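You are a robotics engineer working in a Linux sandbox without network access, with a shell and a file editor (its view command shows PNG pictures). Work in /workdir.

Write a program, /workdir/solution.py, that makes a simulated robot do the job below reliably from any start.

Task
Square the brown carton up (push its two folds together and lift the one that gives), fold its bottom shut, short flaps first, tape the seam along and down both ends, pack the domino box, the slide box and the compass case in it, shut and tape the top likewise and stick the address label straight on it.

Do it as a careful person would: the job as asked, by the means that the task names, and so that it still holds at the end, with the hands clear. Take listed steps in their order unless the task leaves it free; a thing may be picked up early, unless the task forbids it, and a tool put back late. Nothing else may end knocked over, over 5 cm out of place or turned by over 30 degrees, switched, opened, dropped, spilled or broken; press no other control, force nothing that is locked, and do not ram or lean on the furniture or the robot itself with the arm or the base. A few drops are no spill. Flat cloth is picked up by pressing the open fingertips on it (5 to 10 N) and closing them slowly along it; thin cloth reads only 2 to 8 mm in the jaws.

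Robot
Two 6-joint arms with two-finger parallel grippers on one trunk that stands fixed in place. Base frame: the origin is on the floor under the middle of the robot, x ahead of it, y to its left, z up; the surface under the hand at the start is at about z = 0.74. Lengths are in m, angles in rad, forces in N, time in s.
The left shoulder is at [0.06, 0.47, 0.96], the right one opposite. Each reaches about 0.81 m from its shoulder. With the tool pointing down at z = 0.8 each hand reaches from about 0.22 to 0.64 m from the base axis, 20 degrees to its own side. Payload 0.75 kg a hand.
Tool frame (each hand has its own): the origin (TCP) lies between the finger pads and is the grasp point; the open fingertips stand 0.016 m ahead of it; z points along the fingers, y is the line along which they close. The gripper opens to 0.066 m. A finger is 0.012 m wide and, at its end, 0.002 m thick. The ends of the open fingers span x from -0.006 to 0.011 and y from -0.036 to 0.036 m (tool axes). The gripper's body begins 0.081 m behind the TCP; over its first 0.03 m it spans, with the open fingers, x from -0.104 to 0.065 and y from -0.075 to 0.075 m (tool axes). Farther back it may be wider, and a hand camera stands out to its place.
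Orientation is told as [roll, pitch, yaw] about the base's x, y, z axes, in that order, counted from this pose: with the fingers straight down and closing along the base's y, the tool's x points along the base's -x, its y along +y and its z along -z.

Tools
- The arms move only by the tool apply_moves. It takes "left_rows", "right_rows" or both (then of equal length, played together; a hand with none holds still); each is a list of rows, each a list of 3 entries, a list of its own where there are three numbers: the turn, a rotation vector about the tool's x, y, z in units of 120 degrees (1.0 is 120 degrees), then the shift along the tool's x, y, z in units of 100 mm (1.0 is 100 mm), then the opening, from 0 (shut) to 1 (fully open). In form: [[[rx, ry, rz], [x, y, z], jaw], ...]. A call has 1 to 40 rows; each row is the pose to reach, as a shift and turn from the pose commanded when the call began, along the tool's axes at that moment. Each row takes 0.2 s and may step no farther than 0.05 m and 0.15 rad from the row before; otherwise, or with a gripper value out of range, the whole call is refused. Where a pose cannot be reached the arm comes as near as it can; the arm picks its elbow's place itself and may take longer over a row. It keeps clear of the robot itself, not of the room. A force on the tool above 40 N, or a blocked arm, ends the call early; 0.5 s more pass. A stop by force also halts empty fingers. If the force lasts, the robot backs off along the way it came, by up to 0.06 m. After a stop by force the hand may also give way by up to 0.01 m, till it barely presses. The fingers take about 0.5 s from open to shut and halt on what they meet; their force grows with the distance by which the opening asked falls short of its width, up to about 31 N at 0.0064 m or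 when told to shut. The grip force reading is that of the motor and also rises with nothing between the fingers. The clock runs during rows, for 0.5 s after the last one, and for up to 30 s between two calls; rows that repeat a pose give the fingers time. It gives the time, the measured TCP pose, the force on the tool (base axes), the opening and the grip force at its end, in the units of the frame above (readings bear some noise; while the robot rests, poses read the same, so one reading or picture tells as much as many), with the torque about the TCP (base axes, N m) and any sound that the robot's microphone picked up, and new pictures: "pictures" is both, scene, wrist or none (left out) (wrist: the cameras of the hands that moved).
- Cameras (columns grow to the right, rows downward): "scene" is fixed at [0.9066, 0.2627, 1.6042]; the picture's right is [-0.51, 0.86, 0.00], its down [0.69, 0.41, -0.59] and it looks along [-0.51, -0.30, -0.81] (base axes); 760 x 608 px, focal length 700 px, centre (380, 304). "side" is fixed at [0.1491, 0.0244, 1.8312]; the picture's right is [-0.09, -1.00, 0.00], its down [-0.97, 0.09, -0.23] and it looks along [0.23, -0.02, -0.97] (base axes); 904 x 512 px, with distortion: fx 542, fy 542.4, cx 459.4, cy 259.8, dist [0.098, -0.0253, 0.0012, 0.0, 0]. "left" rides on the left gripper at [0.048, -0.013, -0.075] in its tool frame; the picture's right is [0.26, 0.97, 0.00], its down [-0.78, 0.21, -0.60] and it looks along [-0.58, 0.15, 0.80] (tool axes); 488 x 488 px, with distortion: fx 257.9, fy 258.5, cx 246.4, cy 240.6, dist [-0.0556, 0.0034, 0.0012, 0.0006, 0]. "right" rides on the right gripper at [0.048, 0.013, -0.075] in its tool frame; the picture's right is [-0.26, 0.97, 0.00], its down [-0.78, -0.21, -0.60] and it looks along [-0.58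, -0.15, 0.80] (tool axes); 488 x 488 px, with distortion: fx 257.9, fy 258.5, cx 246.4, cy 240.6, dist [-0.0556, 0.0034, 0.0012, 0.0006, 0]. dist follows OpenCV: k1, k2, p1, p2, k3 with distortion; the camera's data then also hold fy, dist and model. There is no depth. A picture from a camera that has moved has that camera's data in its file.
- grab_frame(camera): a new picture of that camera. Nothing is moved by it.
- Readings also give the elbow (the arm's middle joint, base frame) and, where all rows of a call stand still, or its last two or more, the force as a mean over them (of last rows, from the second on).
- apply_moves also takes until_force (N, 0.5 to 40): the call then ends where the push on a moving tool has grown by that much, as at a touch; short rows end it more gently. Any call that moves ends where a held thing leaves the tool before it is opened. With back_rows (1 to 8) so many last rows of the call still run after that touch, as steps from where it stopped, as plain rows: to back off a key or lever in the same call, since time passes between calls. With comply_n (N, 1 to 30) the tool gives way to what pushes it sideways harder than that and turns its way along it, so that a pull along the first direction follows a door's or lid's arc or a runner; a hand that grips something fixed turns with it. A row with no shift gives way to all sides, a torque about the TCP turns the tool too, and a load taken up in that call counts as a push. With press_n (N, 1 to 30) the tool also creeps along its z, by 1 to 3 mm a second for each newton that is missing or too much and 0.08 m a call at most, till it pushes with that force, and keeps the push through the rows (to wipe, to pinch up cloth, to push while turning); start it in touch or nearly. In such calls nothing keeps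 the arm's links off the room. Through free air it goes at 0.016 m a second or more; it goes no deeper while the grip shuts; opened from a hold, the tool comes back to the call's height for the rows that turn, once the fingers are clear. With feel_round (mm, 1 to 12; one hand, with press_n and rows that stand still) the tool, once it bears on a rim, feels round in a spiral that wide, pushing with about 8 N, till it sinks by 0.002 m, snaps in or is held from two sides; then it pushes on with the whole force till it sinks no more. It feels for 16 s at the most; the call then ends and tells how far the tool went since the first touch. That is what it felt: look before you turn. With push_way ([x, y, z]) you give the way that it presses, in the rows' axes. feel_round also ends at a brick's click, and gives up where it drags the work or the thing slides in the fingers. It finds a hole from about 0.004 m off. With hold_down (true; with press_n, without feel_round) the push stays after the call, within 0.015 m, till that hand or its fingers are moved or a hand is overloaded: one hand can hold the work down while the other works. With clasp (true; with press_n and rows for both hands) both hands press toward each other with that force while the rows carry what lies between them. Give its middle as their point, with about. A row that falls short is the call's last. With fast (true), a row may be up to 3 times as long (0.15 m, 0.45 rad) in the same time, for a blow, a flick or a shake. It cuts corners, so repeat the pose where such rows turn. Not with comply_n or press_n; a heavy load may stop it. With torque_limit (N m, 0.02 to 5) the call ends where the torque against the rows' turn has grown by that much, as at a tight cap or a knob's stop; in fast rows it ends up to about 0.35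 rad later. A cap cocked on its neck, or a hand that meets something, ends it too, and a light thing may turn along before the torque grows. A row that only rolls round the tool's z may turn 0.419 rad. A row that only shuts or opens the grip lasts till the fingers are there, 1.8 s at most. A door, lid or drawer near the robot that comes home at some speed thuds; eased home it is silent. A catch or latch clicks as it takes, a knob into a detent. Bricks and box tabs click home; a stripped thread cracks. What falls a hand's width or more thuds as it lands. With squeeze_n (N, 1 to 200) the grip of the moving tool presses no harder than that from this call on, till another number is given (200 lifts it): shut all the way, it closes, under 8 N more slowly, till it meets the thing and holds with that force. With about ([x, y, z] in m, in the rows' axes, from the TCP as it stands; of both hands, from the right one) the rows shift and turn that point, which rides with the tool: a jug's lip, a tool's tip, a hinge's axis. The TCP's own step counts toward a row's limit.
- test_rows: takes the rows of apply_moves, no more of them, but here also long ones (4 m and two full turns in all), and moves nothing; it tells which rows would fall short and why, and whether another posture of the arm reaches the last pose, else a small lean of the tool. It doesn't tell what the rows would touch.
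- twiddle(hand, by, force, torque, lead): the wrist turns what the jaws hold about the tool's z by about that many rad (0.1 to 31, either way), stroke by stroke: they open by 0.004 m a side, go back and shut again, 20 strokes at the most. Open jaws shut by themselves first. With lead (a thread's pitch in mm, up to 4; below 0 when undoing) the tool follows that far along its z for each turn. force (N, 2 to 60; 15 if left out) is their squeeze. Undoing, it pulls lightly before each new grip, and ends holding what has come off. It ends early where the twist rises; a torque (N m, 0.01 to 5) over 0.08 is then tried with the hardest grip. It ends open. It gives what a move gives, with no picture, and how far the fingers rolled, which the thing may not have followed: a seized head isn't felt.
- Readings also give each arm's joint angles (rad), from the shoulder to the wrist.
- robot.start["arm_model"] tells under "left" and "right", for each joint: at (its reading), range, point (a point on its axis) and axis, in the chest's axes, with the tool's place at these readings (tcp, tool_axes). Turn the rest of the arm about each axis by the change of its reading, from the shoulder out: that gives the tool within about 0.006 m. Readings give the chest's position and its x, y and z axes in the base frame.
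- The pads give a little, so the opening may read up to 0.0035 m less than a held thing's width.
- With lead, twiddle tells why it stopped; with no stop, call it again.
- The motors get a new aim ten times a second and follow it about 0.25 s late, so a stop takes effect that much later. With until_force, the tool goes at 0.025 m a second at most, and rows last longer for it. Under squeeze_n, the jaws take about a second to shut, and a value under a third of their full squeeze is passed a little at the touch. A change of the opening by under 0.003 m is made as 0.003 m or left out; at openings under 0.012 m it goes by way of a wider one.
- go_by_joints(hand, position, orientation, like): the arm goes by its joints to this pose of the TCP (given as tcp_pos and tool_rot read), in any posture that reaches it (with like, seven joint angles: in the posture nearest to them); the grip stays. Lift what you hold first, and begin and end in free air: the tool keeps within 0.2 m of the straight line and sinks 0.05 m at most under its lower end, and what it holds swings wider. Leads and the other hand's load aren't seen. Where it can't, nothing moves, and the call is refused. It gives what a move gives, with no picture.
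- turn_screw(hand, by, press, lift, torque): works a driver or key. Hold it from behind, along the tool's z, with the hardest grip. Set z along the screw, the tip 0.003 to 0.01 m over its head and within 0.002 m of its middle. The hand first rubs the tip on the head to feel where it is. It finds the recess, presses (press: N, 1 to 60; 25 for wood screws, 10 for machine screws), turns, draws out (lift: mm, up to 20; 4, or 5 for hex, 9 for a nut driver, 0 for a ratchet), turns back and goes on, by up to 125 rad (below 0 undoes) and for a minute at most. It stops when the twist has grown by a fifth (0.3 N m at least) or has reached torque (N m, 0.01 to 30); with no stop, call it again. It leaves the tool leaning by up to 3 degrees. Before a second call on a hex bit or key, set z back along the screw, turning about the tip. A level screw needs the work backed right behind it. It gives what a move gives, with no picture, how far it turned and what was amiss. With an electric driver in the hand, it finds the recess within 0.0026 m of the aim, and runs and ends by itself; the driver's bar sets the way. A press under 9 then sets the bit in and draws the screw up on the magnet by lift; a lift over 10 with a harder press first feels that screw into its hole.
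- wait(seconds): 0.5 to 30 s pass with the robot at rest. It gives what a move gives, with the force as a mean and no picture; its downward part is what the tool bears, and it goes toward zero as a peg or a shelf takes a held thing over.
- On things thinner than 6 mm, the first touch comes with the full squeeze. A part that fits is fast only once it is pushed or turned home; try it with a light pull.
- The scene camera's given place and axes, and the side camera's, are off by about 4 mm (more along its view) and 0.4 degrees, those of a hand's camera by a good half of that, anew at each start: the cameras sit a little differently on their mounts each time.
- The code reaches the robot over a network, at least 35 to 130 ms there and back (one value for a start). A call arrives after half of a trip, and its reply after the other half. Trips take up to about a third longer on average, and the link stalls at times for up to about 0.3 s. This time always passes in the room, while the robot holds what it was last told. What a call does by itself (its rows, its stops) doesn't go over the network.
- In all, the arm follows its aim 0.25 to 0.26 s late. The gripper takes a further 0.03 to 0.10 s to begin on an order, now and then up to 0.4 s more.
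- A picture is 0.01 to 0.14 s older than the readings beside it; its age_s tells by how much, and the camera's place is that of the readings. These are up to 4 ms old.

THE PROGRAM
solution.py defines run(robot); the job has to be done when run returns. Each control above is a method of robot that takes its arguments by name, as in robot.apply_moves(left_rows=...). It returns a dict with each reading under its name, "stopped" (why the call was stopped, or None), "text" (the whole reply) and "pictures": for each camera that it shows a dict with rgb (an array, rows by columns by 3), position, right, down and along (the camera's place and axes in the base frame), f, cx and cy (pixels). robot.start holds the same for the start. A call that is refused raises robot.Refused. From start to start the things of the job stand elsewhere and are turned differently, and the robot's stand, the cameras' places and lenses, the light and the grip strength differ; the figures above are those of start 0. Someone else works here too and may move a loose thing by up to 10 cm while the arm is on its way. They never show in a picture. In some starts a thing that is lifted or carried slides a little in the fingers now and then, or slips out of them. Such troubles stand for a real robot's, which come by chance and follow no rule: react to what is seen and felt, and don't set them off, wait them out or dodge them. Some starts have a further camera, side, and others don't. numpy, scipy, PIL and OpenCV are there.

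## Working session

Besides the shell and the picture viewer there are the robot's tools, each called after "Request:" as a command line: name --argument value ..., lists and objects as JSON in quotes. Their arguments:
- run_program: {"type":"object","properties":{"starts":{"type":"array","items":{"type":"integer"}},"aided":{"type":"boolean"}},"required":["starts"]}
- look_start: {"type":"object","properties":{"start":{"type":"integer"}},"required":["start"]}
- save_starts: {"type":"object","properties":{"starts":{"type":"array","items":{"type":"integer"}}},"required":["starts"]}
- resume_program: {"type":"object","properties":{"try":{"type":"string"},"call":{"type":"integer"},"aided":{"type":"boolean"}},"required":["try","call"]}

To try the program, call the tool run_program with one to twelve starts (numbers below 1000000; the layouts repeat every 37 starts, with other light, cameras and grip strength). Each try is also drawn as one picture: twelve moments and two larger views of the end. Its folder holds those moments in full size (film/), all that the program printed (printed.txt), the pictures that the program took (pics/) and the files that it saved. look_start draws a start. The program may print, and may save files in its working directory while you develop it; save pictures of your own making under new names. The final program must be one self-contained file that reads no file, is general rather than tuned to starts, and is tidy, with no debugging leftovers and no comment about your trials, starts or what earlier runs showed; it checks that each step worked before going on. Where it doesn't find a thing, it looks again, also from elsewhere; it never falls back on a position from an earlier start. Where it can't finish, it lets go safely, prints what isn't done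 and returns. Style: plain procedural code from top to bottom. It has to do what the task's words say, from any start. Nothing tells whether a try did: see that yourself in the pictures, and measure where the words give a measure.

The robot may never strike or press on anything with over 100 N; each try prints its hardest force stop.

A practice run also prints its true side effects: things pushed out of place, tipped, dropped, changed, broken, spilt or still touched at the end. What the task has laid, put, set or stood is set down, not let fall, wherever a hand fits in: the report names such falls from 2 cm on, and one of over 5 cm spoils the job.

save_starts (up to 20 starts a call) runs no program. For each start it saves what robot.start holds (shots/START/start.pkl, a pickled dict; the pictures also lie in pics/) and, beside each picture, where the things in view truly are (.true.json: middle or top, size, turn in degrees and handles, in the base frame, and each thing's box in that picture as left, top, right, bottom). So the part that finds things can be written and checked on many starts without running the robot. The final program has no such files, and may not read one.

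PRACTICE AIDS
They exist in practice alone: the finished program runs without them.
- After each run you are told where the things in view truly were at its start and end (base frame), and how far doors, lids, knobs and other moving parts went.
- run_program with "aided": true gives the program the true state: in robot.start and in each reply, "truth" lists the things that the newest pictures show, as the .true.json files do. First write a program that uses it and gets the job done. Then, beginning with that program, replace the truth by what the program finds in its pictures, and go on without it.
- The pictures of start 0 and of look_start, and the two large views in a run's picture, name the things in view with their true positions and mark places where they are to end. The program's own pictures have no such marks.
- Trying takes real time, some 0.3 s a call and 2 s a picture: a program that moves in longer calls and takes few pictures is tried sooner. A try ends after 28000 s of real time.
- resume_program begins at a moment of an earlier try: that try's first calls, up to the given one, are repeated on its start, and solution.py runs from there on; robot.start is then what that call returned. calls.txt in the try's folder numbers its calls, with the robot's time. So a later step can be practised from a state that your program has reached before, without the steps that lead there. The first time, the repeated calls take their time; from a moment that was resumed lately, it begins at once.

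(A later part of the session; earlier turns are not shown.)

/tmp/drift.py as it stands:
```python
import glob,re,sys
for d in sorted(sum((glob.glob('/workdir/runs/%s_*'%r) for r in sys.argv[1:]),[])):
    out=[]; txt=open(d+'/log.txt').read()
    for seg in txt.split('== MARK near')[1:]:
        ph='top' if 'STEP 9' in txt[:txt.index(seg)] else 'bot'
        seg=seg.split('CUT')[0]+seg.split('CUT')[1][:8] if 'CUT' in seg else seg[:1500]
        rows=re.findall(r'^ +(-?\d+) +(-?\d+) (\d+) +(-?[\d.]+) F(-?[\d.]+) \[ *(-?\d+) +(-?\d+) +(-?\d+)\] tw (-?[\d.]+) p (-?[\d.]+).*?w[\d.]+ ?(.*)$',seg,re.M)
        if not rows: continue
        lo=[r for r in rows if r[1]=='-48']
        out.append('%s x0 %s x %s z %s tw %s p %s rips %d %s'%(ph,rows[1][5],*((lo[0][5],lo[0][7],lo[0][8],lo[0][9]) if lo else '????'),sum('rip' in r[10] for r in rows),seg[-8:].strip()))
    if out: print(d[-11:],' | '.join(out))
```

Request:
run_program --starts '[30,8,10,2,6,53,38,20,21,26,0,33]' --aided true

```text
start 30: the program ran to its end; ended at 1099 s after 800 calls; force stops 0; side effects: none; picture: runs/088_start30/film.png
truly, at the start (base frame, m): brown carton middle [0.489, 0.117, 0.742], turned -97.0 degrees; domino box middle [0.327, 0.371, 0.758], turned 84.0 degrees; brown carton inside top [0.447, 0.122, 0.818], turned -97.0 degrees; slide box middle [0.295, 0.232, 0.758], turned -89.0 degrees; compass case middle [0.447, -0.384, 0.755], turned -91.0 degrees; address label middle [0.451, 0.402, 0.815], turned -106.0 degrees; label feeder middle [0.486, 0.393, 0.777], turned -106.0 degrees; yellow t-shirt middle [0.522, -0.792, 0.742], its own corners (two of the hem, then the upper outer ends) [[0.299, -0.97, 0.742], [0.281, -0.638, 0.742], [0.623,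 -0.534, 0.743], [0.65, -1.038, 0.743]], the middle of its top edge [0.724, -0.781, 0.742], 100% lying open; brown carton left bottom flap middle [0.411, 0.162, 0.748], turned to 0.0 degrees (shut 90.0, open 0.0); brown carton front bottom flap middle [0.403, 0.128, 0.742], turned to 0.0 degrees (shut 90.0, open 0.0); brown carton left wall middle [0.493, 0.152, 0.748], turned to 2.0 degrees (shut 90.0, open 0.0); brown carton left top flap middle [0.575, 0.143, 0.748], turned to 0.0 degrees (shut 90.0, open 0.0); brown carton front top flap middle [0.574, 0.107, 0.742], turned to 0.0 degrees (shut 90.0, open 0.0); brown carton back bottom flap middle [0.385, -0.021, 0.751], turned to 0.0 degrees (shut 90.0, open 0.0); blue tape gun middle [0.461, -0.245, 0.769], turned 8.0 degrees; brown carton back wall middle [0.471, -0.031, 0.751], turned to 178.0 degrees (shut 90.0, open 0.0)
truly, at the end (base frame, m): brown carton middle [0.39, 0.059, 0.79], turned -24.0 degrees; address label middle [0.377, 0.023, 0.84], turned -114.0 degrees; label feeder middle [0.486, 0.393, 0.777], turned -106.0 degrees; blue tape gun middle [0.462, -0.247, 0.769], turned 8.0 degrees
truly, parts that move: brown carton left bottom flap turns from 90 (shut) to 0 (open) degrees: 0 at the start, 0 to 111.8 on the way, 89.7 at the end; brown carton front bottom flap turns from 90 (shut) to 0 (open) degrees: 0 at the start, -3.5 to 90.3 on the way, 90 at the end; brown carton left wall turns from 90 (shut) to 0 (open) degrees: 2 at the start, 2 to 135 on the way, 88.7 at the end; brown carton left top flap turns from 90 (shut) to 0 (open) degrees: 0 at the start, 0 to 112.1 on the way, 90 at the end; brown carton front top flap turns from 90 (shut) to 0 (open) degrees: 0 at the start, -1.5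 to 90.3 on the way, 90.3 at the end; brown carton back bottom flap turns from 90 (shut) to 0 (open) degrees: 0 at the start, -1.8 to 90.3 on the way, 90 at the end; brown carton back wall turns from 90 (shut) to 0 (open) degrees: 178 at the start, 45 to 178 on the way, 91.3 at the end; brown carton right bottom flap turns from 90 (shut) to 0 (open) degrees: -0 at the start, -0 to 116.6 on the way, 89.7 at the end

start 8: the program ran to its end; ended at 1196 s after 843 calls; force stops 0; side effects: none; picture: runs/088_start8/film.png
truly, at the start (base frame, m): brown carton middle [0.469, 0.084, 0.742], turned -91.0 degrees; domino box middle [0.444, 0.315, 0.758], turned -117.0 degrees; brown carton inside top [0.427, 0.084, 0.818], turned -91.0 degrees; slide box middle [0.338, 0.247, 0.758], turned -75.0 degrees; compass case middle [0.607, -0.453, 0.755], turned 128.0 degrees; address label middle [0.592, 0.336, 0.815], turned -94.0 degrees; brown carton back bottom flap middle [0.381, -0.065, 0.751], turned to 0.0 degrees (shut 90.0, open 0.0); brown carton back wall middle [0.467, -0.066, 0.751], turned to 178.0 degrees (shut 90.0, open 0.0); brown carton front bottom flap middle [0.382, 0.085, 0.742], turned to 0.0 degrees (shut 90.0, open 0.0); brown carton left bottom flap middle [0.387, 0.12, 0.748], turned to 0.0 degrees (shut 90.0, open 0.0); brown carton back top flap middle [0.554, -0.067, 0.751], turned to 0.0 degrees (shut 90.0, open 0.0); brown carton left wall middle [0.469, 0.119, 0.748], turned to 2.0 degrees (shut 90.0, open 0.0); brown carton front top flap middle [0.555, 0.083, 0.742], turned to 0.0 degrees (shut 90.0, open 0.0); blue tape gun middle [0.488, -0.29, 0.769], turned 14.0 degrees; brown carton left top flap middle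 [0.551, 0.118, 0.748], turned to 0.0 degrees (shut 90.0, open 0.0); label feeder middle [0.628, 0.334, 0.777], turned -94.0 degrees
truly, at the end (base frame, m): brown carton middle [0.391, 0.056, 0.79], turned -24.0 degrees; address label middle [0.38, 0.017, 0.84], turned -114.0 degrees; blue tape gun middle [0.497, -0.3, 0.769], turned 3.0 degrees
truly, parts that move: brown carton back bottom flap turns from 90 (shut) to 0 (open) degrees: 0 at the start, -1.4 to 90.3 on the way, 90 at the end; brown carton back wall turns from 90 (shut) to 0 (open) degrees: 178 at the start, 45 to 178 on the way, 91.2 at the end; brown carton front bottom flap turns from 90 (shut) to 0 (open) degrees: 0 at the start, -4 to 90.3 on the way, 90 at the end; brown carton left bottom flap turns from 90 (shut) to 0 (open) degrees: 0 at the start, 0 to 112.1 on the way, 89.7 at the end; brown carton back top flap turns from 90 (shut) to 0 (open) degrees: 0 at the start, -5.1 to 90.3 on the way, 90.2 at the end; brown carton left wall turns from 90 (shut) to 0 (open) degrees: 2 at the start, 2 to 135 on the way, 88.8 at the end; brown carton front top flap turns from 90 (shut) to 0 (open) degrees: 0 at the start, -1.6 to 90.3 on the way, 90.3 at the end; brown carton left top flap turns from 90 (shut) to 0 (open) degrees: 0 at the start, 0 to 111.8 on the way, 90 at the end
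Trouble: an arm does not reach

start 10: the program ran to its end; ended at 973 s after 746 calls; force stops 0; side effects: none; picture: runs/088_start10/film.png
truly, at the start (base frame, m): brown carton middle [0.367, 0.112, 0.742], turned -82.0 degrees; domino box middle [0.392, 0.441, 0.758], turned 22.0 degrees; brown carton inside top [0.325, 0.106, 0.818], turned -82.0 degrees; slide box middle [0.47, 0.323, 0.758], turned -11.0 degrees; compass case middle [0.432, -0.369, 0.755], turned -165.0 degrees; address label middle [0.594, 0.331, 0.815], turned -59.0 degrees; brown carton back wall middle [0.388, -0.037, 0.751], turned to 178.0 degrees (shut 90.0, open 0.0); brown carton back bottom flap middle [0.303, -0.049, 0.751], turned to 0.0 degrees (shut 90.0, open 0.0); brown carton right bottom flap middle [0.312, -0.083, 0.744], turned to -0.0 degrees (shut 90.0, open 0.0); brown carton back top flap middle [0.474, -0.024, 0.751], turned to 0.0 degrees (shut 90.0, open 0.0); brown carton front bottom flap middle [0.281, 0.099, 0.742], turned to 0.0 degrees (shut 90.0, open 0.0); brown carton left wall middle [0.362, 0.147, 0.748], turned to 2.0 degrees (shut 90.0, open 0.0); brown carton left bottom flap middle [0.28, 0.135, 0.748], turned to 0.0 degrees (shut 90.0, open 0.0); brown carton front top flap middle [0.452, 0.124, 0.742], turned to 0.0 degrees (shut 90.0, open 0.0); blue tape gun middle [0.446, -0.216, 0.769], turned 9.0 degrees; brown carton left top flap middle [0.443, 0.158, 0.748], turned to 0.0 degrees (shut 90.0, open 0.0)
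truly, at the end (base frame, m): brown carton middle [0.444, -0.009, 0.79], turned -92.0 degrees; domino box middle [0.369, -0.041, 0.765], turned 178.0 degrees; brown carton inside top [0.367, -0.007, 0.748], turned -92.0 degrees; slide box middle [0.387, 0.02, 0.764], turned -1.0 degrees; compass case middle [0.432, -0.369, 0.755], turned -165.0 degrees; address label middle [0.594, 0.331, 0.815], turned -59.0 degrees; brown carton right top flap middle [0.364, -0.12, 0.872], turned to -0.1 degrees (shut 90.0, open 0.0); brown carton left top flap middle [0.37, 0.104, 0.872], turned to 0.1 degrees (shut 90.0, open 0.0); blue tape gun middle [0.449, -0.241, 0.769], turned -2.0 degrees
truly, parts that move: brown carton back wall turns from 90 (shut) to 0 (open) degrees: 178 at the start, 45 to 178 on the way, 91 at the end; brown carton back bottom flap turns from 90 (shut) to 0 (open) degrees: 0 at the start, -1.7 to 90.3 on the way, 90.1 at the end; brown carton right bottom flap turns from 90 (shut) to 0 (open) degrees: -0 at the start, -0 to 115 on the way, 89.8 at the end; brown carton back top flap turns from 90 (shut) to 0 (open) degrees: 0 at the start, -1.2 to 0.7 on the way, 0.1 at the end; brown carton front bottom flap turns from 90 (shut) to 0 (open) degrees: 0 at the start, -4.5 to 90.3 on the way, 90.2 at the end; brown carton left wall turns from 90 (shut) to 0 (open) degrees: 2 at the start, 2 to 135 on the way, 89 at the end; brown carton left bottom flap turns from 90 (shut) to 0 (open) degrees: 0 at the start, 0 to 112.2 on the way, 89.8 at the end; brown carton front top flap turns from 90 (shut) to 0 (open) degrees: 0 at the start, -1.7 to 2.3 on the way, 0.4 at the end
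Trouble: the slide box is not between the fingers
Trouble: the slide box is not in the carton
Trouble: the slide box is not to be seen
Trouble: the slide box is not to be seen
Trouble: the slide box is not to be seen
Trouble: the slide box is not to be seen
FAIL Failed('too many mishaps')

start 2: the program ran to its end; ended at 409 s after 282 calls; force stops 0; side effects: none; picture: runs/088_start2/film.png
truly, at the start (base frame, m): brown carton middle [0.353, 0.15, 0.742], turned -88.0 degrees; domino box middle [0.363, 0.446, 0.758], turned 27.0 degrees; brown carton inside top [0.311, 0.148, 0.818], turned -88.0 degrees; slide box middle [0.329, 0.318, 0.758], turned -177.0 degrees; compass case middle [0.358, -0.398, 0.755], turned -28.0 degrees; address label middle [0.476, 0.358, 0.815], turned -90.0 degrees; brown carton back bottom flap middle [0.274, -0.004, 0.751], turned to 0.0 degrees (shut 90.0, open 0.0); brown carton back wall middle [0.36, 0.0, 0.751], turned to 178.0 degrees (shut 90.0, open 0.0); label feeder middle [0.511, 0.357, 0.777], turned -90.0 degrees; brown carton back top flap middle [0.446, 0.004, 0.751], turned to 0.0 degrees (shut 90.0, open 0.0); brown carton front bottom flap middle [0.267, 0.146, 0.742], turned to 0.0 degrees (shut 90.0, open 0.0); brown carton left bottom flap middle [0.269, 0.181, 0.748], turned to 0.0 degrees (shut 90.0, open 0.0); brown carton left wall middle [0.352, 0.185, 0.748], turned to 2.0 degrees (shut 90.0, open 0.0); brown carton left top flap middle [0.434, 0.189, 0.748], turned to 0.0 degrees (shut 90.0, open 0.0); brown carton front top flap middle [0.44, 0.154, 0.742], turned to 0.0 degrees (shut 90.0, open 0.0); blue tape gun middle [0.404, -0.254, 0.769], turned 10.0 degrees
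truly, at the end (base frame, m): brown carton middle [0.45, -0.018, 0.742], turned -91.0 degrees; domino box middle [0.363, 0.446, 0.758], turned 27.0 degrees; brown carton inside top [0.408, -0.018, 0.818], turned -91.0 degrees; slide box middle [0.329, 0.318, 0.758], turned -177.0 degrees; compass case middle [0.356, -0.422, 0.755], turned 59.0 degrees; address label middle [0.476, 0.358, 0.815], turned -90.0 degrees; brown carton back bottom flap middle [0.364, -0.035, 0.894], turned to 0.0 degrees (shut 90.0, open 0.0); brown carton right bottom flap middle [0.366, -0.138, 0.818], turned to 0.0 degrees (shut 90.0, open 0.0); brown carton back wall middle [0.45, -0.036, 0.894], turned to 96.9 degrees (shut 90.0, open 0.0); brown carton right wall middle [0.449, -0.139, 0.818], turned to 83.1 degrees (shut 90.0, open 0.0); brown carton front bottom flap middle [0.364, -0.017, 0.742], turned to 0.3 degrees (shut 90.0, open 0.0); brown carton left bottom flap middle [0.369, 0.086, 0.818], turned to 0.0 degrees (shut 90.0, open 0.0); brown carton back top flap middle [0.536, -0.037, 0.894], turned to 0.0 degrees (shut 90.0, open 0.0); brown carton right top flap middle [0.531, -0.14, 0.818], turned to -0.0 degrees (shut 90.0, open 0.0); brown carton left wall middle [0.452, 0.085, 0.818], turned to 83.1 degrees (shut 90.0, open 0.0); blue tape gun middle [0.357, -0.325, 0.769], turned 10.0 degrees
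truly, parts that move: brown carton back bottom flap turns from 90 (shut) to 0 (open) degrees: 0 at the start, 0 to 0 on the way, 0 at the end; brown carton back wall turns from 90 (shut) to 0 (open) degrees: 178 at the start, 45 to 178 on the way, 96.9 at the end; brown carton back top flap turns from 90 (shut) to 0 (open) degrees: 0 at the start, 0 to 0 on the way, 0 at the end; brown carton front bottom flap turns from 90 (shut) to 0 (open) degrees: 0 at the start, 0 to 0.3 on the way, 0.3 at the end; brown carton left bottom flap turns from 90 (shut) to 0 (open) degrees: 0 at the start, 0 to 0 on the way, 0 at the end; brown carton left wall turns from 90 (shut) to 0 (open) degrees: 2 at the start, 2 to 135 on the way, 83.1 at the end; brown carton left top flap turns from 90 (shut) to 0 (open) degrees: 0 at the start, 0 to 0 on the way, 0 at the end; brown carton front top flap turns from 90 (shut) to 0 (open) degrees: 0 at the start, 0 to 0.3 on the way, 0.3 at the end
Trouble: an arm does not reach
Trouble: an arm does not reach
Trouble: an arm does not reach
Trouble: an arm does not reach
Trouble: an arm does not reach
Trouble: a move was refused: it found no way there; nothing moved
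FAIL Failed('too many mishaps')

start 6: the program ran to its end; ended at 1255 s after 855 calls; force stops 0; side effects: none; picture: runs/088_start6/film.png
truly, at the start (base frame, m): brown carton middle [0.377, 0.137, 0.742], turned -89.0 degrees; domino box middle [0.297, 0.487, 0.758], turned 138.0 degrees; brown carton inside top [0.335, 0.137, 0.818], turned -89.0 degrees; slide box middle [0.274, 0.357, 0.758], turned -32.0 degrees; compass case middle [0.433, -0.373, 0.755], turned -38.0 degrees; address label middle [0.502, 0.394, 0.815], turned -111.0 degrees; brown carton back bottom flap middle [0.293, -0.014, 0.751], turned to 0.0 degrees (shut 90.0, open 0.0); brown carton back wall middle [0.38, -0.012, 0.751], turned to 178.0 degrees (shut 90.0, open 0.0); brown carton front bottom flap middle [0.291, 0.136, 0.742], turned to 0.0 degrees (shut 90.0, open 0.0); brown carton left bottom flap middle [0.294, 0.171, 0.748], turned to 0.0 degrees (shut 90.0, open 0.0); brown carton back top flap middle [0.466, -0.011, 0.751], turned to 0.0 degrees (shut 90.0, open 0.0); brown carton left wall middle [0.377, 0.173, 0.748], turned to 2.0 degrees (shut 90.0, open 0.0); label feeder middle [0.535, 0.381, 0.777], turned -111.0 degrees; brown carton front top flap middle [0.464, 0.139, 0.742], turned to 0.0 degrees (shut 90.0, open 0.0); blue tape gun middle [0.408, -0.203, 0.769], turned 10.0 degrees; brown carton left top flap middle [0.459, 0.174, 0.748], turned to 0.0 degrees (shut 90.0, open 0.0)
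truly, at the end (base frame, m): brown carton middle [0.393, 0.096, 0.79], turned -23.0 degrees; address label middle [0.386, 0.054, 0.84], turned -112.0 degrees; label feeder middle [0.535, 0.381, 0.777], turned -111.0 degrees
truly, parts that move: brown carton back bottom flap turns from 90 (shut) to 0 (open) degrees: 0 at the start, -1.5 to 90.3 on the way, 90 at the end; brown carton back wall turns from 90 (shut) to 0 (open) degrees: 178 at the start, 45 to 178 on the way, 91.4 at the end; brown carton front bottom flap turns from 90 (shut) to 0 (open) degrees: 0 at the start, -4.2 to 90.3 on the way, 90 at the end; brown carton left bottom flap turns from 90 (shut) to 0 (open) degrees: 0 at the start, 0 to 111.1 on the way, 89.7 at the end; brown carton back top flap turns from 90 (shut) to 0 (open) degrees: 0 at the start, -5 to 90.3 on the way, 90.2 at the end; brown carton left wall turns from 90 (shut) to 0 (open) degrees: 2 at the start, 2 to 135 on the way, 88.6 at the end; brown carton front top flap turns from 90 (shut) to 0 (open) degrees: 0 at the start, -1.6 to 90.3 on the way, 90.3 at the end; brown carton left top flap turns from 90 (shut) to 0 (open) degrees: 0 at the start, 0 to 112.1 on the way, 90 at the end

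start 53: the program ran to its end; ended at 923 s after 662 calls; force stops 0; side effects: none; picture: runs/088_start53/film.png
truly, at the start (base frame, m): brown carton middle [0.4, 0.018, 0.742], turned -90.0 degrees; domino box middle [0.364, 0.308, 0.758], turned 155.0 degrees; brown carton inside top [0.358, 0.018, 0.818], turned -90.0 degrees; slide box middle [0.248, 0.19, 0.758], turned 130.0 degrees; compass case middle [0.474, -0.494, 0.755], turned -97.0 degrees; address label middle [0.475, 0.258, 0.815], turned -90.0 degrees; label feeder middle [0.511, 0.258, 0.777], turned -90.0 degrees; brown carton back bottom flap middle [0.314, -0.132, 0.751], turned to 0.0 degrees (shut 90.0, open 0.0); brown carton back wall middle [0.4, -0.132, 0.751], turned to 178.0 degrees (shut 90.0, open 0.0); brown carton front bottom flap middle [0.314, 0.018, 0.742], turned to 0.0 degrees (shut 90.0, open 0.0); brown carton left bottom flap middle [0.318, 0.053, 0.748], turned to 0.0 degrees (shut 90.0, open 0.0); brown carton left wall middle [0.4, 0.053, 0.748], turned to 2.0 degrees (shut 90.0, open 0.0); brown carton back top flap middle [0.486, -0.132, 0.751], turned to 0.0 degrees (shut 90.0, open 0.0); brown carton front top flap middle [0.486, 0.018, 0.742], turned to 0.0 degrees (shut 90.0, open 0.0); brown carton left top flap middle [0.482, 0.053, 0.748], turned to 0.0 degrees (shut 90.0, open 0.0); blue tape gun middle [0.404, -0.353, 0.769], turned 10.0 degrees
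truly, at the end (base frame, m): brown carton middle [0.44, -0.012, 0.79], turned -92.0 degrees; domino box middle [0.265, 0.312, 0.758], turned 156.0 degrees; brown carton inside top [0.363, -0.01, 0.748], turned -92.0 degrees; slide box middle [0.272, 0.191, 0.758], turned -145.0 degrees; compass case middle [0.474, -0.494, 0.755], turned -97.0 degrees; address label middle [0.475, 0.258, 0.815], turned -90.0 degrees; label feeder middle [0.511, 0.258, 0.777], turned -90.0 degrees; brown carton left top flap middle [0.366, 0.098, 0.872], turned to 1.2 degrees (shut 90.0, open 0.0); brown carton left wall middle [0.366, 0.099, 0.79], turned to 88.1 degrees (shut 90.0, open 0.0); blue tape gun middle [0.361, -0.374, 0.769], turned 4.0 degrees; brown carton right top flap middle [0.36, -0.124, 0.872], turned to -0.0 degrees (shut 90.0, open 0.0); brown carton left bottom flap middle [0.366, 0.061, 0.746], turned to 89.9 degrees (shut 90.0, open 0.0)
truly, parts that move: brown carton back bottom flap turns from 90 (shut) to 0 (open) degrees: 0 at the start, -1.5 to 90.3 on the way, 90.2 at the end; brown carton back wall turns from 90 (shut) to 0 (open) degrees: 178 at the start, 45 to 178 on the way, 91.9 at the end; brown carton front bottom flap turns from 90 (shut) to 0 (open) degrees: 0 at the start, -4.3 to 90.3 on the way, 90.2 at the end; brown carton left bottom flap turns from 90 (shut) to 0 (open) degrees: 0 at the start, 0 to 112.1 on the way, 89.9 at the end; brown carton left wall turns from 90 (shut) to 0 (open) degrees: 2 at the start, 2 to 135 on the way, 88.1 at the end; brown carton back top flap turns from 90 (shut) to 0 (open) degrees: 0 at the start, -0.4 to 0.7 on the way, 0.4 at the end; brown carton front top flap turns from 90 (shut) to 0 (open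) degrees: 0 at the start, -1.8 to 5.2 on the way, 0.5 at the end; brown carton left top flap turns from 90 (shut) to 0 (open) degrees: 0 at the start, 0 to 1.3 on the way, 1.2 at the end
Trouble: an arm does not reach
Trouble: an arm does not reach
Trouble: an arm does not reach
Trouble: an arm does not reach
Trouble: an arm does not reach
Trouble: an arm does not reach
FAIL Failed('too many mishaps')

start 38: the program ran to its end; ended at 1168 s after 841 calls; force stops 0; side effects: none; picture: runs/088_start38/film.png
truly, at the start (base frame, m): brown carton middle [0.5, 0.218, 0.742], turned -90.0 degrees; domino box middle [0.484, 0.44, 0.758], turned -108.0 degrees; brown carton inside top [0.458, 0.218, 0.818], turned -90.0 degrees; slide box middle [0.382, 0.386, 0.758], turned -97.0 degrees; compass case middle [0.515, -0.285, 0.755], turned 5.0 degrees; address label middle [0.575, 0.458, 0.815], turned -90.0 degrees; brown carton back bottom flap middle [0.414, 0.068, 0.751], turned to 0.0 degrees (shut 90.0, open 0.0); brown carton right bottom flap middle [0.418, 0.033, 0.744], turned to -0.0 degrees (shut 90.0, open 0.0); brown carton back wall middle [0.5, 0.068, 0.751], turned to 178.0 degrees (shut 90.0, open 0.0); brown carton right wall middle [0.5, 0.032, 0.744], turned to 2.0 degrees (shut 90.0, open 0.0); brown carton front bottom flap middle [0.414, 0.218, 0.742], turned to 0.0 degrees (shut 90.0, open 0.0); brown carton left bottom flap middle [0.417, 0.253, 0.748], turned to 0.0 degrees (shut 90.0, open 0.0); label feeder middle [0.611, 0.458, 0.777], turned -90.0 degrees; blue tape gun middle [0.504, -0.153, 0.769], turned 10.0 degrees; brown carton left wall middle [0.5, 0.253, 0.748], turned to 2.0 degrees (shut 90.0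, open 0.0); brown carton right top flap middle [0.582, 0.033, 0.744], turned to -0.0 degrees (shut 90.0, open 0.0)
truly, at the end (base frame, m): brown carton middle [0.389, 0.067, 0.79], turned -22.0 degrees; address label middle [0.375, 0.032, 0.84], turned -112.0 degrees
truly, parts that move: brown carton back bottom flap turns from 90 (shut) to 0 (open) degrees: 0 at the start, -1.5 to 90.3 on the way, 90 at the end; brown carton right bottom flap turns from 90 (shut) to 0 (open) degrees: -0 at the start, -0 to 115 on the way, 89.7 at the end; brown carton back wall turns from 90 (shut) to 0 (open) degrees: 178 at the start, 45 to 178 on the way, 91.2 at the end; brown carton right wall turns from 90 (shut) to 0 (open) degrees: 2 at the start, 2 to 135 on the way, 88.8 at the end; brown carton front bottom flap turns from 90 (shut) to 0 (open) degrees: 0 at the start, -4.6 to 90.3 on the way, 90 at the end; brown carton left bottom flap turns from 90 (shut) to 0 (open) degrees: 0 at the start, 0 to 112.4 on the way, 89.7 at the end; brown carton left wall turns from 90 (shut) to 0 (open) degrees: 2 at the start, 2 to 135 on the way, 88.8 at the end; brown carton right top flap turns from 90 (shut) to 0 (open) degrees: -0 at the start, -0 to 114.3 on the way, 90 at the end

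start 20: the program ran to its end; ended at 1287 s after 876 calls; force stops 1, the hardest at 40 N; side effects: none; picture: runs/088_start20/film.png
truly, at the start (base frame, m): brown carton middle [0.41, 0.19, 0.742], turned -80.0 degrees; domino box middle [0.401, 0.47, 0.758], turned 175.0 degrees; brown carton inside top [0.368, 0.183, 0.818], turned -80.0 degrees; slide box middle [0.366, 0.368, 0.758], turned 7.0 degrees; compass case middle [0.505, -0.376, 0.755], turned -166.0 degrees; address label middle [0.536, 0.401, 0.815], turned -109.0 degrees; brown carton back bottom flap middle [0.351, 0.028, 0.751], turned to 0.0 degrees (shut 90.0, open 0.0); brown carton left bottom flap middle [0.323, 0.211, 0.748], turned to 0.0 degrees (shut 90.0, open 0.0); brown carton left wall middle [0.404, 0.225, 0.748], turned to 2.0 degrees (shut 90.0, open 0.0); brown carton front bottom flap middle [0.325, 0.175, 0.742], turned to 0.0 degrees (shut 90.0, open 0.0); brown carton left top flap middle [0.485, 0.239, 0.748], turned to 0.0 degrees (shut 90.0, open 0.0); brown carton back wall middle [0.436, 0.043, 0.751], turned to 178.0 degrees (shut 90.0, open 0.0); label feeder middle [0.569, 0.389, 0.777], turned -109.0 degrees; brown carton front top flap middle [0.495, 0.205, 0.742], turned to 0.0 degrees (shut 90.0, open 0.0); blue tape gun middle [0.45, -0.167, 0.769], turned 29.0 degrees; brown carton back top flap middle [0.521, 0.058, 0.751], turned to 0.0 degrees (shut 90.0, open 0.0)
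truly, at the end (base frame, m): brown carton middle [0.388, 0.124, 0.79], turned -23.0 degrees; address label middle [0.372, 0.089, 0.84], turned -113.0 degrees; label feeder middle [0.569, 0.389, 0.777], turned -109.0 degrees
truly, parts that move: brown carton back bottom flap turns from 90 (shut) to 0 (open) degrees: 0 at the start, -1.5 to 90.3 on the way, 90 at the end; brown carton left bottom flap turns from 90 (shut) to 0 (open) degrees: 0 at the start, 0 to 112.2 on the way, 89.7 at the end; brown carton left wall turns from 90 (shut) to 0 (open) degrees: 2 at the start, 2 to 135 on the way, 88.6 at the end; brown carton front bottom flap turns from 90 (shut) to 0 (open) degrees: 0 at the start, -4.7 to 90.3 on the way, 90 at the end; brown carton left top flap turns from 90 (shut) to 0 (open) degrees: 0 at the start, 0 to 111.9 on the way, 90 at the end; brown carton back wall turns from 90 (shut) to 0 (open) degrees: 178 at the start, 45 to 178 on the way, 91.4 at the end; brown carton front top flap turns from 90 (shut) to 0 (open) degrees: 0 at the start, -1.6 to 90.3 on the way, 90.3 at the end; brown carton back top flap turns from 90 (shut) to 0 (open) degrees: 0 at the start, -5.4 to 90.3 on the way, 90.2 at the end
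Trouble: stopped in row 4 (right hand): the force on the tool passed its limit at 40 N (the readings are from after the stop); the commanded pose is now the measured one

start 21: the program ran to its end; ended at 650 s after 507 calls; force stops 0; side effects: none; picture: runs/088_start21/film.png
truly, at the start (base frame, m): brown carton middle [0.461, 0.024, 0.742], turned -95.0 degrees; domino box middle [0.339, 0.329, 0.758], turned 118.0 degrees; brown carton inside top [0.419, 0.028, 0.818], turned -95.0 degrees; slide box middle [0.359, 0.184, 0.758], turned 1.0 degrees; compass case middle [0.402, -0.497, 0.755], turned -71.0 degrees; address label middle [0.491, 0.27, 0.815], turned -77.0 degrees; brown carton back bottom flap middle [0.363, -0.118, 0.751], turned to 0.0 degrees (shut 90.0, open 0.0); brown carton back wall middle [0.449, -0.125, 0.751], turned to 178.0 degrees (shut 90.0, open 0.0); brown carton front bottom flap middle [0.375, 0.031, 0.742], turned to 0.0 degrees (shut 90.0, open 0.0); brown carton left bottom flap middle [0.382, 0.066, 0.748], turned to 0.0 degrees (shut 90.0, open 0.0); brown carton left wall middle [0.464, 0.059, 0.748], turned to 2.0 degrees (shut 90.0, open 0.0); brown carton back top flap middle [0.535, -0.132, 0.751], turned to 0.0 degrees (shut 90.0, open 0.0); brown carton front top flap middle [0.547, 0.017, 0.742], turned to 0.0 degrees (shut 90.0, open 0.0); brown carton left top flap middle [0.546, 0.052, 0.748], turned to 0.0 degrees (shut 90.0, open 0.0); blue tape gun middle [0.464, -0.327, 0.769], turned 14.0 degrees; label feeder middle [0.526, 0.278, 0.777], turned -77.0 degrees
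truly, at the end (base frame, m): brown carton middle [0.331, -0.085, 0.864], turned -23.0 degrees; domino box middle [0.339, 0.329, 0.758], turned 118.0 degrees; brown carton inside top [0.361, -0.014, 0.906], turned -23.0 degrees; slide box middle [0.313, 0.178, 0.758], turned 30.0 degrees; compass case middle [0.402, -0.497, 0.755], turned -71.0 degrees; address label middle [0.491, 0.27, 0.815], turned -77.0 degrees; brown carton front bottom flap middle [0.343, -0.057, 0.935], turned to 52.5 degrees (shut 90.0, open 0.0); label feeder middle [0.526, 0.278, 0.777], turned -77.0 degrees
truly, parts that move: brown carton back bottom flap turns from 90 (shut) to 0 (open) degrees: 0 at the start, -1.5 to 90.3 on the way, 52.7 at the end; brown carton back wall turns from 90 (shut) to 0 (open) degrees: 178 at the start, 45 to 178 on the way, 90.9 at the end; brown carton front bottom flap turns from 90 (shut) to 0 (open) degrees: 0 at the start, -4.7 to 90.3 on the way, 52.5 at the end; brown carton left bottom flap turns from 90 (shut) to 0 (open) degrees: 0 at the start, 0 to 111.7 on the way, 87.8 at the end; brown carton left wall turns from 90 (shut) to 0 (open) degrees: 2 at the start, 2 to 135 on the way, 89.1 at the end; brown carton back top flap turns from 90 (shut) to 0 (open) degrees: 0 at the start, -1.6 to 0.3 on the way, -0.4 at the end; brown carton front top flap turns from 90 (shut) to 0 (open) degrees: 0 at the start, -1.5 to 5.5 on the way, 1.2 at the end; brown carton left top flap turns from 90 (shut) to 0 (open) degrees: 0 at the start, 0 to 0 on the way, 0 at the end
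Trouble: an arm does not reach
Trouble: stopped in row 3 (right hand): the held thing left the tool; the commanded pose is now the measured one
Trouble: the right hand has no room to take the tape gun
Trouble: the right hand has no room to take the tape gun
Trouble: the right hand has no room to take the tape gun
Trouble: the right hand has no room to take the tape gun
Trouble: the right hand has no room to take the tape gun
FAIL Failed('too many mishaps')

start 26: the program ran to its end; ended at 1236 s after 847 calls; force stops 0; side effects: none; picture: runs/088_start26/film.png
truly, at the start (base frame, m): brown carton middle [0.474, 0.148, 0.742], turned -114.0 degrees; domino box middle [0.488, 0.523, 0.758], turned -35.0 degrees; brown carton inside top [0.435, 0.165, 0.818], turned -114.0 degrees; slide box middle [0.411, 0.395, 0.758], turned -32.0 degrees; compass case middle [0.526, -0.319, 0.755], turned 39.0 degrees; address label middle [0.647, 0.429, 0.815], turned -66.0 degrees; brown carton back bottom flap middle [0.333, 0.047, 0.751], turned to 0.0 degrees (shut 90.0, open 0.0); brown carton back wall middle [0.412, 0.011, 0.751], turned to 178.0 degrees (shut 90.0, open 0.0); brown carton front bottom flap middle [0.395, 0.183, 0.742], turned to 0.0 degrees (shut 90.0, open 0.0); brown carton back top flap middle [0.49, -0.024, 0.751], turned to 0.0 degrees (shut 90.0, open 0.0); brown carton left bottom flap middle [0.413, 0.214, 0.748], turned to 0.0 degrees (shut 90.0, open 0.0); brown carton left wall middle [0.488, 0.18, 0.748], turned to 2.0 degrees (shut 90.0, open 0.0); blue tape gun middle [0.512, -0.144, 0.769], turned 12.0 degrees; brown carton front top flap middle [0.552, 0.112, 0.742], turned to 0.0 degrees (shut 90.0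, open 0.0); brown carton left top flap middle [0.563, 0.146, 0.748], turned to 0.0 degrees (shut 90.0, open 0.0); label feeder middle [0.68, 0.443, 0.777], turned -66.0 degrees
truly, at the end (base frame, m): brown carton middle [0.393, 0.079, 0.79], turned -21.0 degrees; address label middle [0.378, 0.044, 0.84], turned -111.0 degrees
truly, parts that move: brown carton back bottom flap turns from 90 (shut) to 0 (open) degrees: 0 at the start, -1.5 to 90.3 on the way, 90 at the end; brown carton back wall turns from 90 (shut) to 0 (open) degrees: 178 at the start, 45 to 178 on the way, 91.1 at the end; brown carton front bottom flap turns from 90 (shut) to 0 (open) degrees: 0 at the start, -6.1 to 90.3 on the way, 90 at the end; brown carton back top flap turns from 90 (shut) to 0 (open) degrees: 0 at the start, -5.2 to 90.3 on the way, 90.1 at the end; brown carton left bottom flap turns from 90 (shut) to 0 (open) degrees: 0 at the start, 0 to 112 on the way, 89.7 at the end; brown carton left wall turns from 90 (shut) to 0 (open) degrees: 2 at the start, 2 to 135 on the way, 88.9 at the end; brown carton front top flap turns from 90 (shut) to 0 (open) degrees: 0 at the start, -2.1 to 90.3 on the way, 90.3 at the end; brown carton left top flap turns from 90 (shut) to 0 (open) degrees: 0 at the start, 0 to 112.3 on the way, 90 at the end

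start 0: the program ran to its end; ended at 947 s after 712 calls; force stops 0; side effects: none; picture: runs/088_start0/film.png
truly, at the start (base frame, m): brown carton middle [0.463, 0.032, 0.742], turned -105.0 degrees; domino box middle [0.446, 0.289, 0.758], turned -109.0 degrees; brown carton inside top [0.422, 0.043, 0.818], turned -105.0 degrees; slide box middle [0.312, 0.182, 0.758], turned -107.0 degrees; compass case middle [0.447, -0.521, 0.755], turned -160.0 degrees; address label middle [0.557, 0.266, 0.815], turned -120.0 degrees; brown carton back wall middle [0.424, -0.113, 0.751], turned to 178.0 degrees (shut 90.0, open 0.0); brown carton back bottom flap middle [0.341, -0.091, 0.751], turned to 0.0 degrees (shut 90.0, open 0.0); brown carton back top flap middle [0.508, -0.135, 0.751], turned to 0.0 degrees (shut 90.0, open 0.0); brown carton left bottom flap middle [0.392, 0.087, 0.748], turned to 0.0 degrees (shut 90.0, open 0.0); brown carton front bottom flap middle [0.379, 0.054, 0.742], turned to 0.0 degrees (shut 90.0, open 0.0); brown carton left wall middle [0.471, 0.066, 0.748], turned to 2.0 degrees (shut 90.0, open 0.0); blue tape gun middle [0.427, -0.365, 0.769], turned 11.0 degrees; label feeder middle [0.588, 0.248, 0.777], turned -120.0 degrees; brown carton front top flap middle [0.546, 0.01, 0.742], turned to 0.0 degrees (shut 90.0, open 0.0); brown carton left top flap middle [0.551, 0.045, 0.748], turned to 0.0 degrees (shut 90.0, open 0.0)
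truly, at the end (base frame, m): brown carton middle [0.433, -0.017, 0.79], turned -92.0 degrees; domino box middle [0.358, -0.048, 0.765], turned -2.0 degrees; brown carton inside top [0.356, -0.014, 0.748], turned -92.0 degrees; slide box middle [0.372, 0.018, 0.765], turned -2.0 degrees; compass case middle [0.447, -0.521, 0.755], turned -160.0 degrees; address label middle [0.557, 0.266, 0.815], turned -120.0 degrees; blue tape gun middle [0.428, -0.378, 0.769], turned -1.0 degrees; brown carton right top flap middle [0.352, -0.128, 0.872], turned to 0.0 degrees (shut 90.0, open 0.0); brown carton left top flap middle [0.361, 0.095, 0.872], turned to 1.2 degrees (shut 90.0, open 0.0)
truly, parts that move: brown carton back wall turns from 90 (shut) to 0 (open) degrees: 178 at the start, 45 to 178 on the way, 91.8 at the end; brown carton back bottom flap turns from 90 (shut) to 0 (open) degrees: 0 at the start, -1 to 90.3 on the way, 90 at the end; brown carton back top flap turns from 90 (shut) to 0 (open) degrees: 0 at the start, -0.4 to 0.8 on the way, 0.2 at the end; brown carton left bottom flap turns from 90 (shut) to 0 (open) degrees: 0 at the start, 0 to 111.2 on the way, 89.8 at the end; brown carton front bottom flap turns from 90 (shut) to 0 (open) degrees: 0 at the start, -4 to 90.3 on the way, 90.2 at the end; brown carton left wall turns from 90 (shut) to 0 (open) degrees: 2 at the start, 2 to 135 on the way, 88.2 at the end; brown carton front top flap turns from 90 (shut) to 0 (open) degrees: 0 at the start, -1.4 to 6.2 on the way, 0.8 at the end; brown carton left top flap turns from 90 (shut) to 0 (open) degrees: 0 at the start, 0 to 1.3 on the way, 1.2 at the end
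Trouble: the slide box is not in the carton
Trouble: the left hand has no room to take the slide box
Trouble: the left hand has no room to take the slide box
Trouble: the slide box is not to be seen
Trouble: the slide box is not to be seen
Trouble: the slide box is not to be seen
FAIL Failed('too many mishaps')

start 33: the program ran to its end; ended at 1147 s after 801 calls; force stops 0; side effects: none; picture: runs/088_start33/film.png
truly, at the start (base frame, m): brown carton middle [0.453, 0.065, 0.742], turned -127.0 degrees; domino box middle [0.412, 0.416, 0.758], turned -158.0 degrees; brown carton inside top [0.419, 0.09, 0.818], turned -127.0 degrees; slide box middle [0.399, 0.3, 0.758], turned -28.0 degrees; compass case middle [0.39, -0.381, 0.755], turned -2.0 degrees; address label middle [0.57, 0.316, 0.815], turned -86.0 degrees; brown carton back wall middle [0.363, -0.055, 0.751], turned to 178.0 degrees (shut 90.0, open 0.0); brown carton back bottom flap middle [0.294, -0.004, 0.751], turned to 0.0 degrees (shut 90.0, open 0.0); brown carton back top flap middle [0.432, -0.107, 0.751], turned to 0.0 degrees (shut 90.0, open 0.0); label feeder middle [0.605, 0.318, 0.777], turned -86.0 degrees; brown carton left bottom flap middle [0.407, 0.142, 0.748], turned to 0.0 degrees (shut 90.0, open 0.0); brown carton front bottom flap middle [0.383, 0.116, 0.742], turned to 0.0 degrees (shut 90.0, open 0.0); brown carton front top flap middle [0.522, 0.013, 0.742], turned to 0.0 degrees (shut 90.0, open 0.0); brown carton left wall middle [0.473, 0.093, 0.748], turned to 2.0 degrees (shut 90.0, open 0.0); blue tape gun middle [0.439, -0.254, 0.769], turned 1.0 degrees; brown carton left top flap middle [0.54, 0.044, 0.748], turned to 0.0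 degrees (shut 90.0, open 0.0)
truly, at the end (base frame, m): brown carton middle [0.392, 0.058, 0.79], turned -24.0 degrees; address label middle [0.376, 0.023, 0.84], turned -114.0 degrees; blue tape gun middle [0.44, -0.258, 0.769], turned -1.0 degrees
truly, parts that move: brown carton back wall turns from 90 (shut) to 0 (open) degrees: 178 at the start, 45 to 178 on the way, 91.3 at the end; brown carton back bottom flap turns from 90 (shut) to 0 (open) degrees: 0 at the start, -1 to 90.3 on the way, 90 at the end; brown carton back top flap turns from 90 (shut) to 0 (open) degrees: 0 at the start, -4.6 to 90.3 on the way, 90.2 at the end; brown carton left bottom flap turns from 90 (shut) to 0 (open) degrees: 0 at the start, 0 to 112.3 on the way, 89.7 at the end; brown carton front bottom flap turns from 90 (shut) to 0 (open) degrees: 0 at the start, -4.3 to 90.3 on the way, 90 at the end; brown carton front top flap turns from 90 (shut) to 0 (open) degrees: 0 at the start, -1.9 to 90.3 on the way, 90.3 at the end; brown carton left wall turns from 90 (shut) to 0 (open) degrees: 2 at the start, 2 to 135 on the way, 88.7 at the end; brown carton left top flap turns from 90 (shut) to 0 (open) degrees: 0 at the start, 0 to 111.6 on the way, 90 at the end
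```

```bash
cd /workdir/runs; for d in 088_*; do echo "== $d"; grep -E "^TROUBLE|  IN |CUT|SHIFT" $d/log.txt | cut -c1-230 | awk '/^TROUBLE/{n++; if(n>3) next} {printf "%s%s", (/^TROUBLE/?"\n":" |"), $0} END{print ""}' | tr -s ' '; done; python3 /tmp/drift.py 088
```

```text
== 088_start0
 | SHIFT slide box [0.316 0.185] [0.315 0.192] | SHIFT domino box [0.449 0.293] [0.435 0.288] | CUT 38 0 6 | IN domino box 0.2 | IN slide box 0.02
TROUBLE 0 the slide box is not in the carton @ pack:2232 pack_box:2223 #540 | IN slide box 0.02 | SHIFT slide box [0.371 0.02 ] [0.315 0.18 ]
TROUBLE 1 the left hand has no room to take the slide box @ pack:2232 pack_box:2209 clear_zone:1512 shift_box:1436 take_box:1390 approach:1127 #574 | SHIFT slide box [0.375 0.012] [0.375 0.192]
TROUBLE 2 the left hand has no room to take the slide box @ pack:2232 pack_box:2209 clear_zone:1512 shift_box:1436 take_box:1390 approach:1127 #610
== 088_start10
 | SHIFT slide box [0.466 0.319] [0.33 0.317] | SHIFT tape gun [ 0.442 -0.22 ] [ 0.435 -0.236] | CUT 29 0 6 | IN domino box 0.06
TROUBLE 0 the slide box is not between the fingers @ pack:2232 pack_box:2211 take_box:1396 #523 | SHIFT slide box [0.281 0.389] [0.285 0.389] | IN slide box 0.0
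TROUBLE 1 the slide box is not in the carton @ pack:2232 pack_box:2223 #604 | IN slide box 0.0
TROUBLE 2 the slide box is not to be seen @ take_stock:2391 find_thing:1095 #638 | IN slide box 0.0 | IN slide box 0.0 | IN slide box 0.0
== 088_start2
 | SHIFT compass case [ 0.362 -0.401] [ 0.36 -0.418] | SHIFT tape gun [ 0.405 -0.256] [ 0.36 -0.327]
TROUBLE 0 an arm does not reach @ stand_up:1691 meet_carton:1239 <lambda>:1691 enter:978 travel:922 #156
TROUBLE 1 an arm does not reach @ stand_up:1691 meet_carton:1239 <lambda>:1691 enter:978 travel:922 #187
TROUBLE 2 an arm does not reach @ stand_up:1691 meet_carton:1239 <lambda>:1691 enter:978 travel:922 #214
== 088_start20
 | SHIFT tape gun [ 0.454 -0.164] [ 0.54 -0.247]
TROUBLE 0 stopped in row 4 (right hand): the force on the tool passed its limit at 40 N (the reading @ tape_seam:2175 lay_tape:2154 travel:922 #294 | CUT 21 0 6 | IN domino box 0.2 | IN slide box 0.1 | IN compass case 0.13 | CUT 46 0 6
== 088_start21
 | SHIFT slide box [0.359 0.184] [0.313 0.178] | SHIFT tape gun [ 0.464 -0.324] [ 0.48 -0.374] | SHIFT tape gun [ 0.483 -0.381] [ 0.48 -0.374]
TROUBLE 0 an arm does not reach @ turn_for_taping:2166 clear_zone:1512 shift_gun:1452 #262
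TROUBLE 0 stopped in row 3 (right hand): the held thing left the tool; the commanded pose is now the @ tape_seam:2175 lay_tape:2157 tape_far_end:2089 roll_to:2055 #341 | SHIFT tape gun [ 0.645 -0.16 ] [ 0.54 -0.242]
TROUBLE 1 the right hand has no room to take the tape gun @ tape_seam:2173 turn_for_taping:2166 clear_zone:1512 shift_gun:1441 approach:1127 #373 | SHIFT tape gun [ 0.645 -0.16 ] [ 0.54 -0.242] | SHIFT tape gun [ 0.645 -0.16 ] [ 0.54 -0.242] | SHIFT tape gun [ 0.645 -0.16 ] [ 0.54 -0.242] | SHIFT tape gun [ 0.645 -0.16 ] [ 0.54 -0.242]
== 088_start26
 | SHIFT compass case [ 0.522 -0.318] [ 0.517 -0.326] | SHIFT tape gun [ 0.508 -0.142] [ 0.51 -0.235] | CUT 25 0 6 | IN domino box 0.2 | IN slide box 0.14 | IN compass case 0.15 | CUT 46 0 6
== 088_start30
 | SHIFT tape gun [ 0.461 -0.247] [ 0.51 -0.272] | CUT 33 0 6 | IN domino box 0.18 | IN slide box 0.07 | IN compass case 0.14 | CUT 38 0 6
== 088_start33
 | SHIFT tape gun [ 0.44 -0.255] [ 0.435 -0.284] | CUT 29 0 6 | IN domino box 0.2 | IN slide box 0.14 | IN compass case 0.14 | CUT 46 0 6
== 088_start38
 | SHIFT compass case [ 0.511 -0.289] [ 0.514 -0.32 ] | SHIFT domino box [0.483 0.434] [0.439 0.488] | SHIFT tape gun [ 0.502 -0.157] [ 0.51 -0.229] | CUT 33 0 6 | IN domino box 0.2 | IN slide box 0.14 | IN compass case 0.15 | CUT 46 0 6
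== 088_start53
 | SHIFT slide box [0.249 0.19 ] [0.27 0.189] | SHIFT tape gun [ 0.406 -0.35 ] [ 0.36 -0.368] | CUT 33 0 6
TROUBLE 0 an arm does not reach @ pack:2232 pack_box:2211 take_box:1392 #451
TROUBLE 1 an arm does not reach @ pack:2232 pack_box:2211 take_box:1392 #492
TROUBLE 2 an arm does not reach @ pack:2232 pack_box:2211 take_box:1392 #533
== 088_start6
 | SHIFT compass case [ 0.431 -0.374] [ 0.36 -0.394] | SHIFT slide box [0.273 0.355] [0.27 0.353] | SHIFT tape gun [ 0.407 -0.203] [ 0.36 -0.303] | CUT 38 0 6 | IN domino box 0.2 | IN slide box 0.13 | IN compass case 0.15 | CUT 38 0 6
== 088_start8
 | SHIFT compass case [ 0.605 -0.452] [ 0.589 -0.448] | SHIFT slide box [0.336 0.248] [0.334 0.267] | CUT 33 0 6 | IN domino box 0.18 | IN slide box 0.15 | IN compass case 0.14
TROUBLE 0 an arm does not reach @ tape_seam:2175 lay_tape:2151 hold_flaps:2067 #642 | CUT 46 0 6
/088_start0 bot x0 6 x -1 z -48 tw -7.2 p -5.0 rips 2 38 0 6
088_start10 bot x0 12 x 4 z -55 tw -9.0 p -4.9 rips 2 29 0 6
088_start20 bot x0 3 x -9 z -54 tw -9.7 p -6.0 rips 2 21 0 6 | top x0 3 x -4 z -55 tw -8.6 p -3.8 rips 3 46 0 6
088_start26 bot x0 5 x -6 z -51 tw -9.0 p -6.0 rips 2 25 0 6 | top x0 9 x 2 z -53 tw -9.7 p -3.9 rips 3 46 0 6
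088_start30 bot x0 5 x 0 z -45 tw -6.8 p -4.8 rips 3 33 0 6 | top x0 5 x 0 z -47 tw -6.7 p -4.8 rips 3 38 0 6
088_start33 bot x0 6 x -11 z -52 tw -8.8 p -7.2 rips 2 29 0 6 | top x0 4 x -8 z -51 tw -8.5 p -5.8 rips 4 46 0 6
088_start38 bot x0 12 x 5 z -47 tw -7.1 p -4.6 rips 3 33 0 6 | top x0 12 x 4 z -49 tw -8.2 p -4.9 rips 5 46 0 6
088_start53 bot x0 10 x 1 z -49 tw -7.2 p -5.1 rips 2 33 0 6
/088_start6 bot x0 5 x -7 z -46 tw -6.4 p -6.6 rips 2 38 0 6 | top x0 4 x -3 z -46 tw -6.7 p -4.6 rips 2 38 0 6
/088_start8 bot x0 4 x -5 z -50 tw -7.7 p -5.9 rips 2 33 0 6 | top x0 2 x -6 z -48 tw -7.6 p -5.4 rips 4 46 0 6
```

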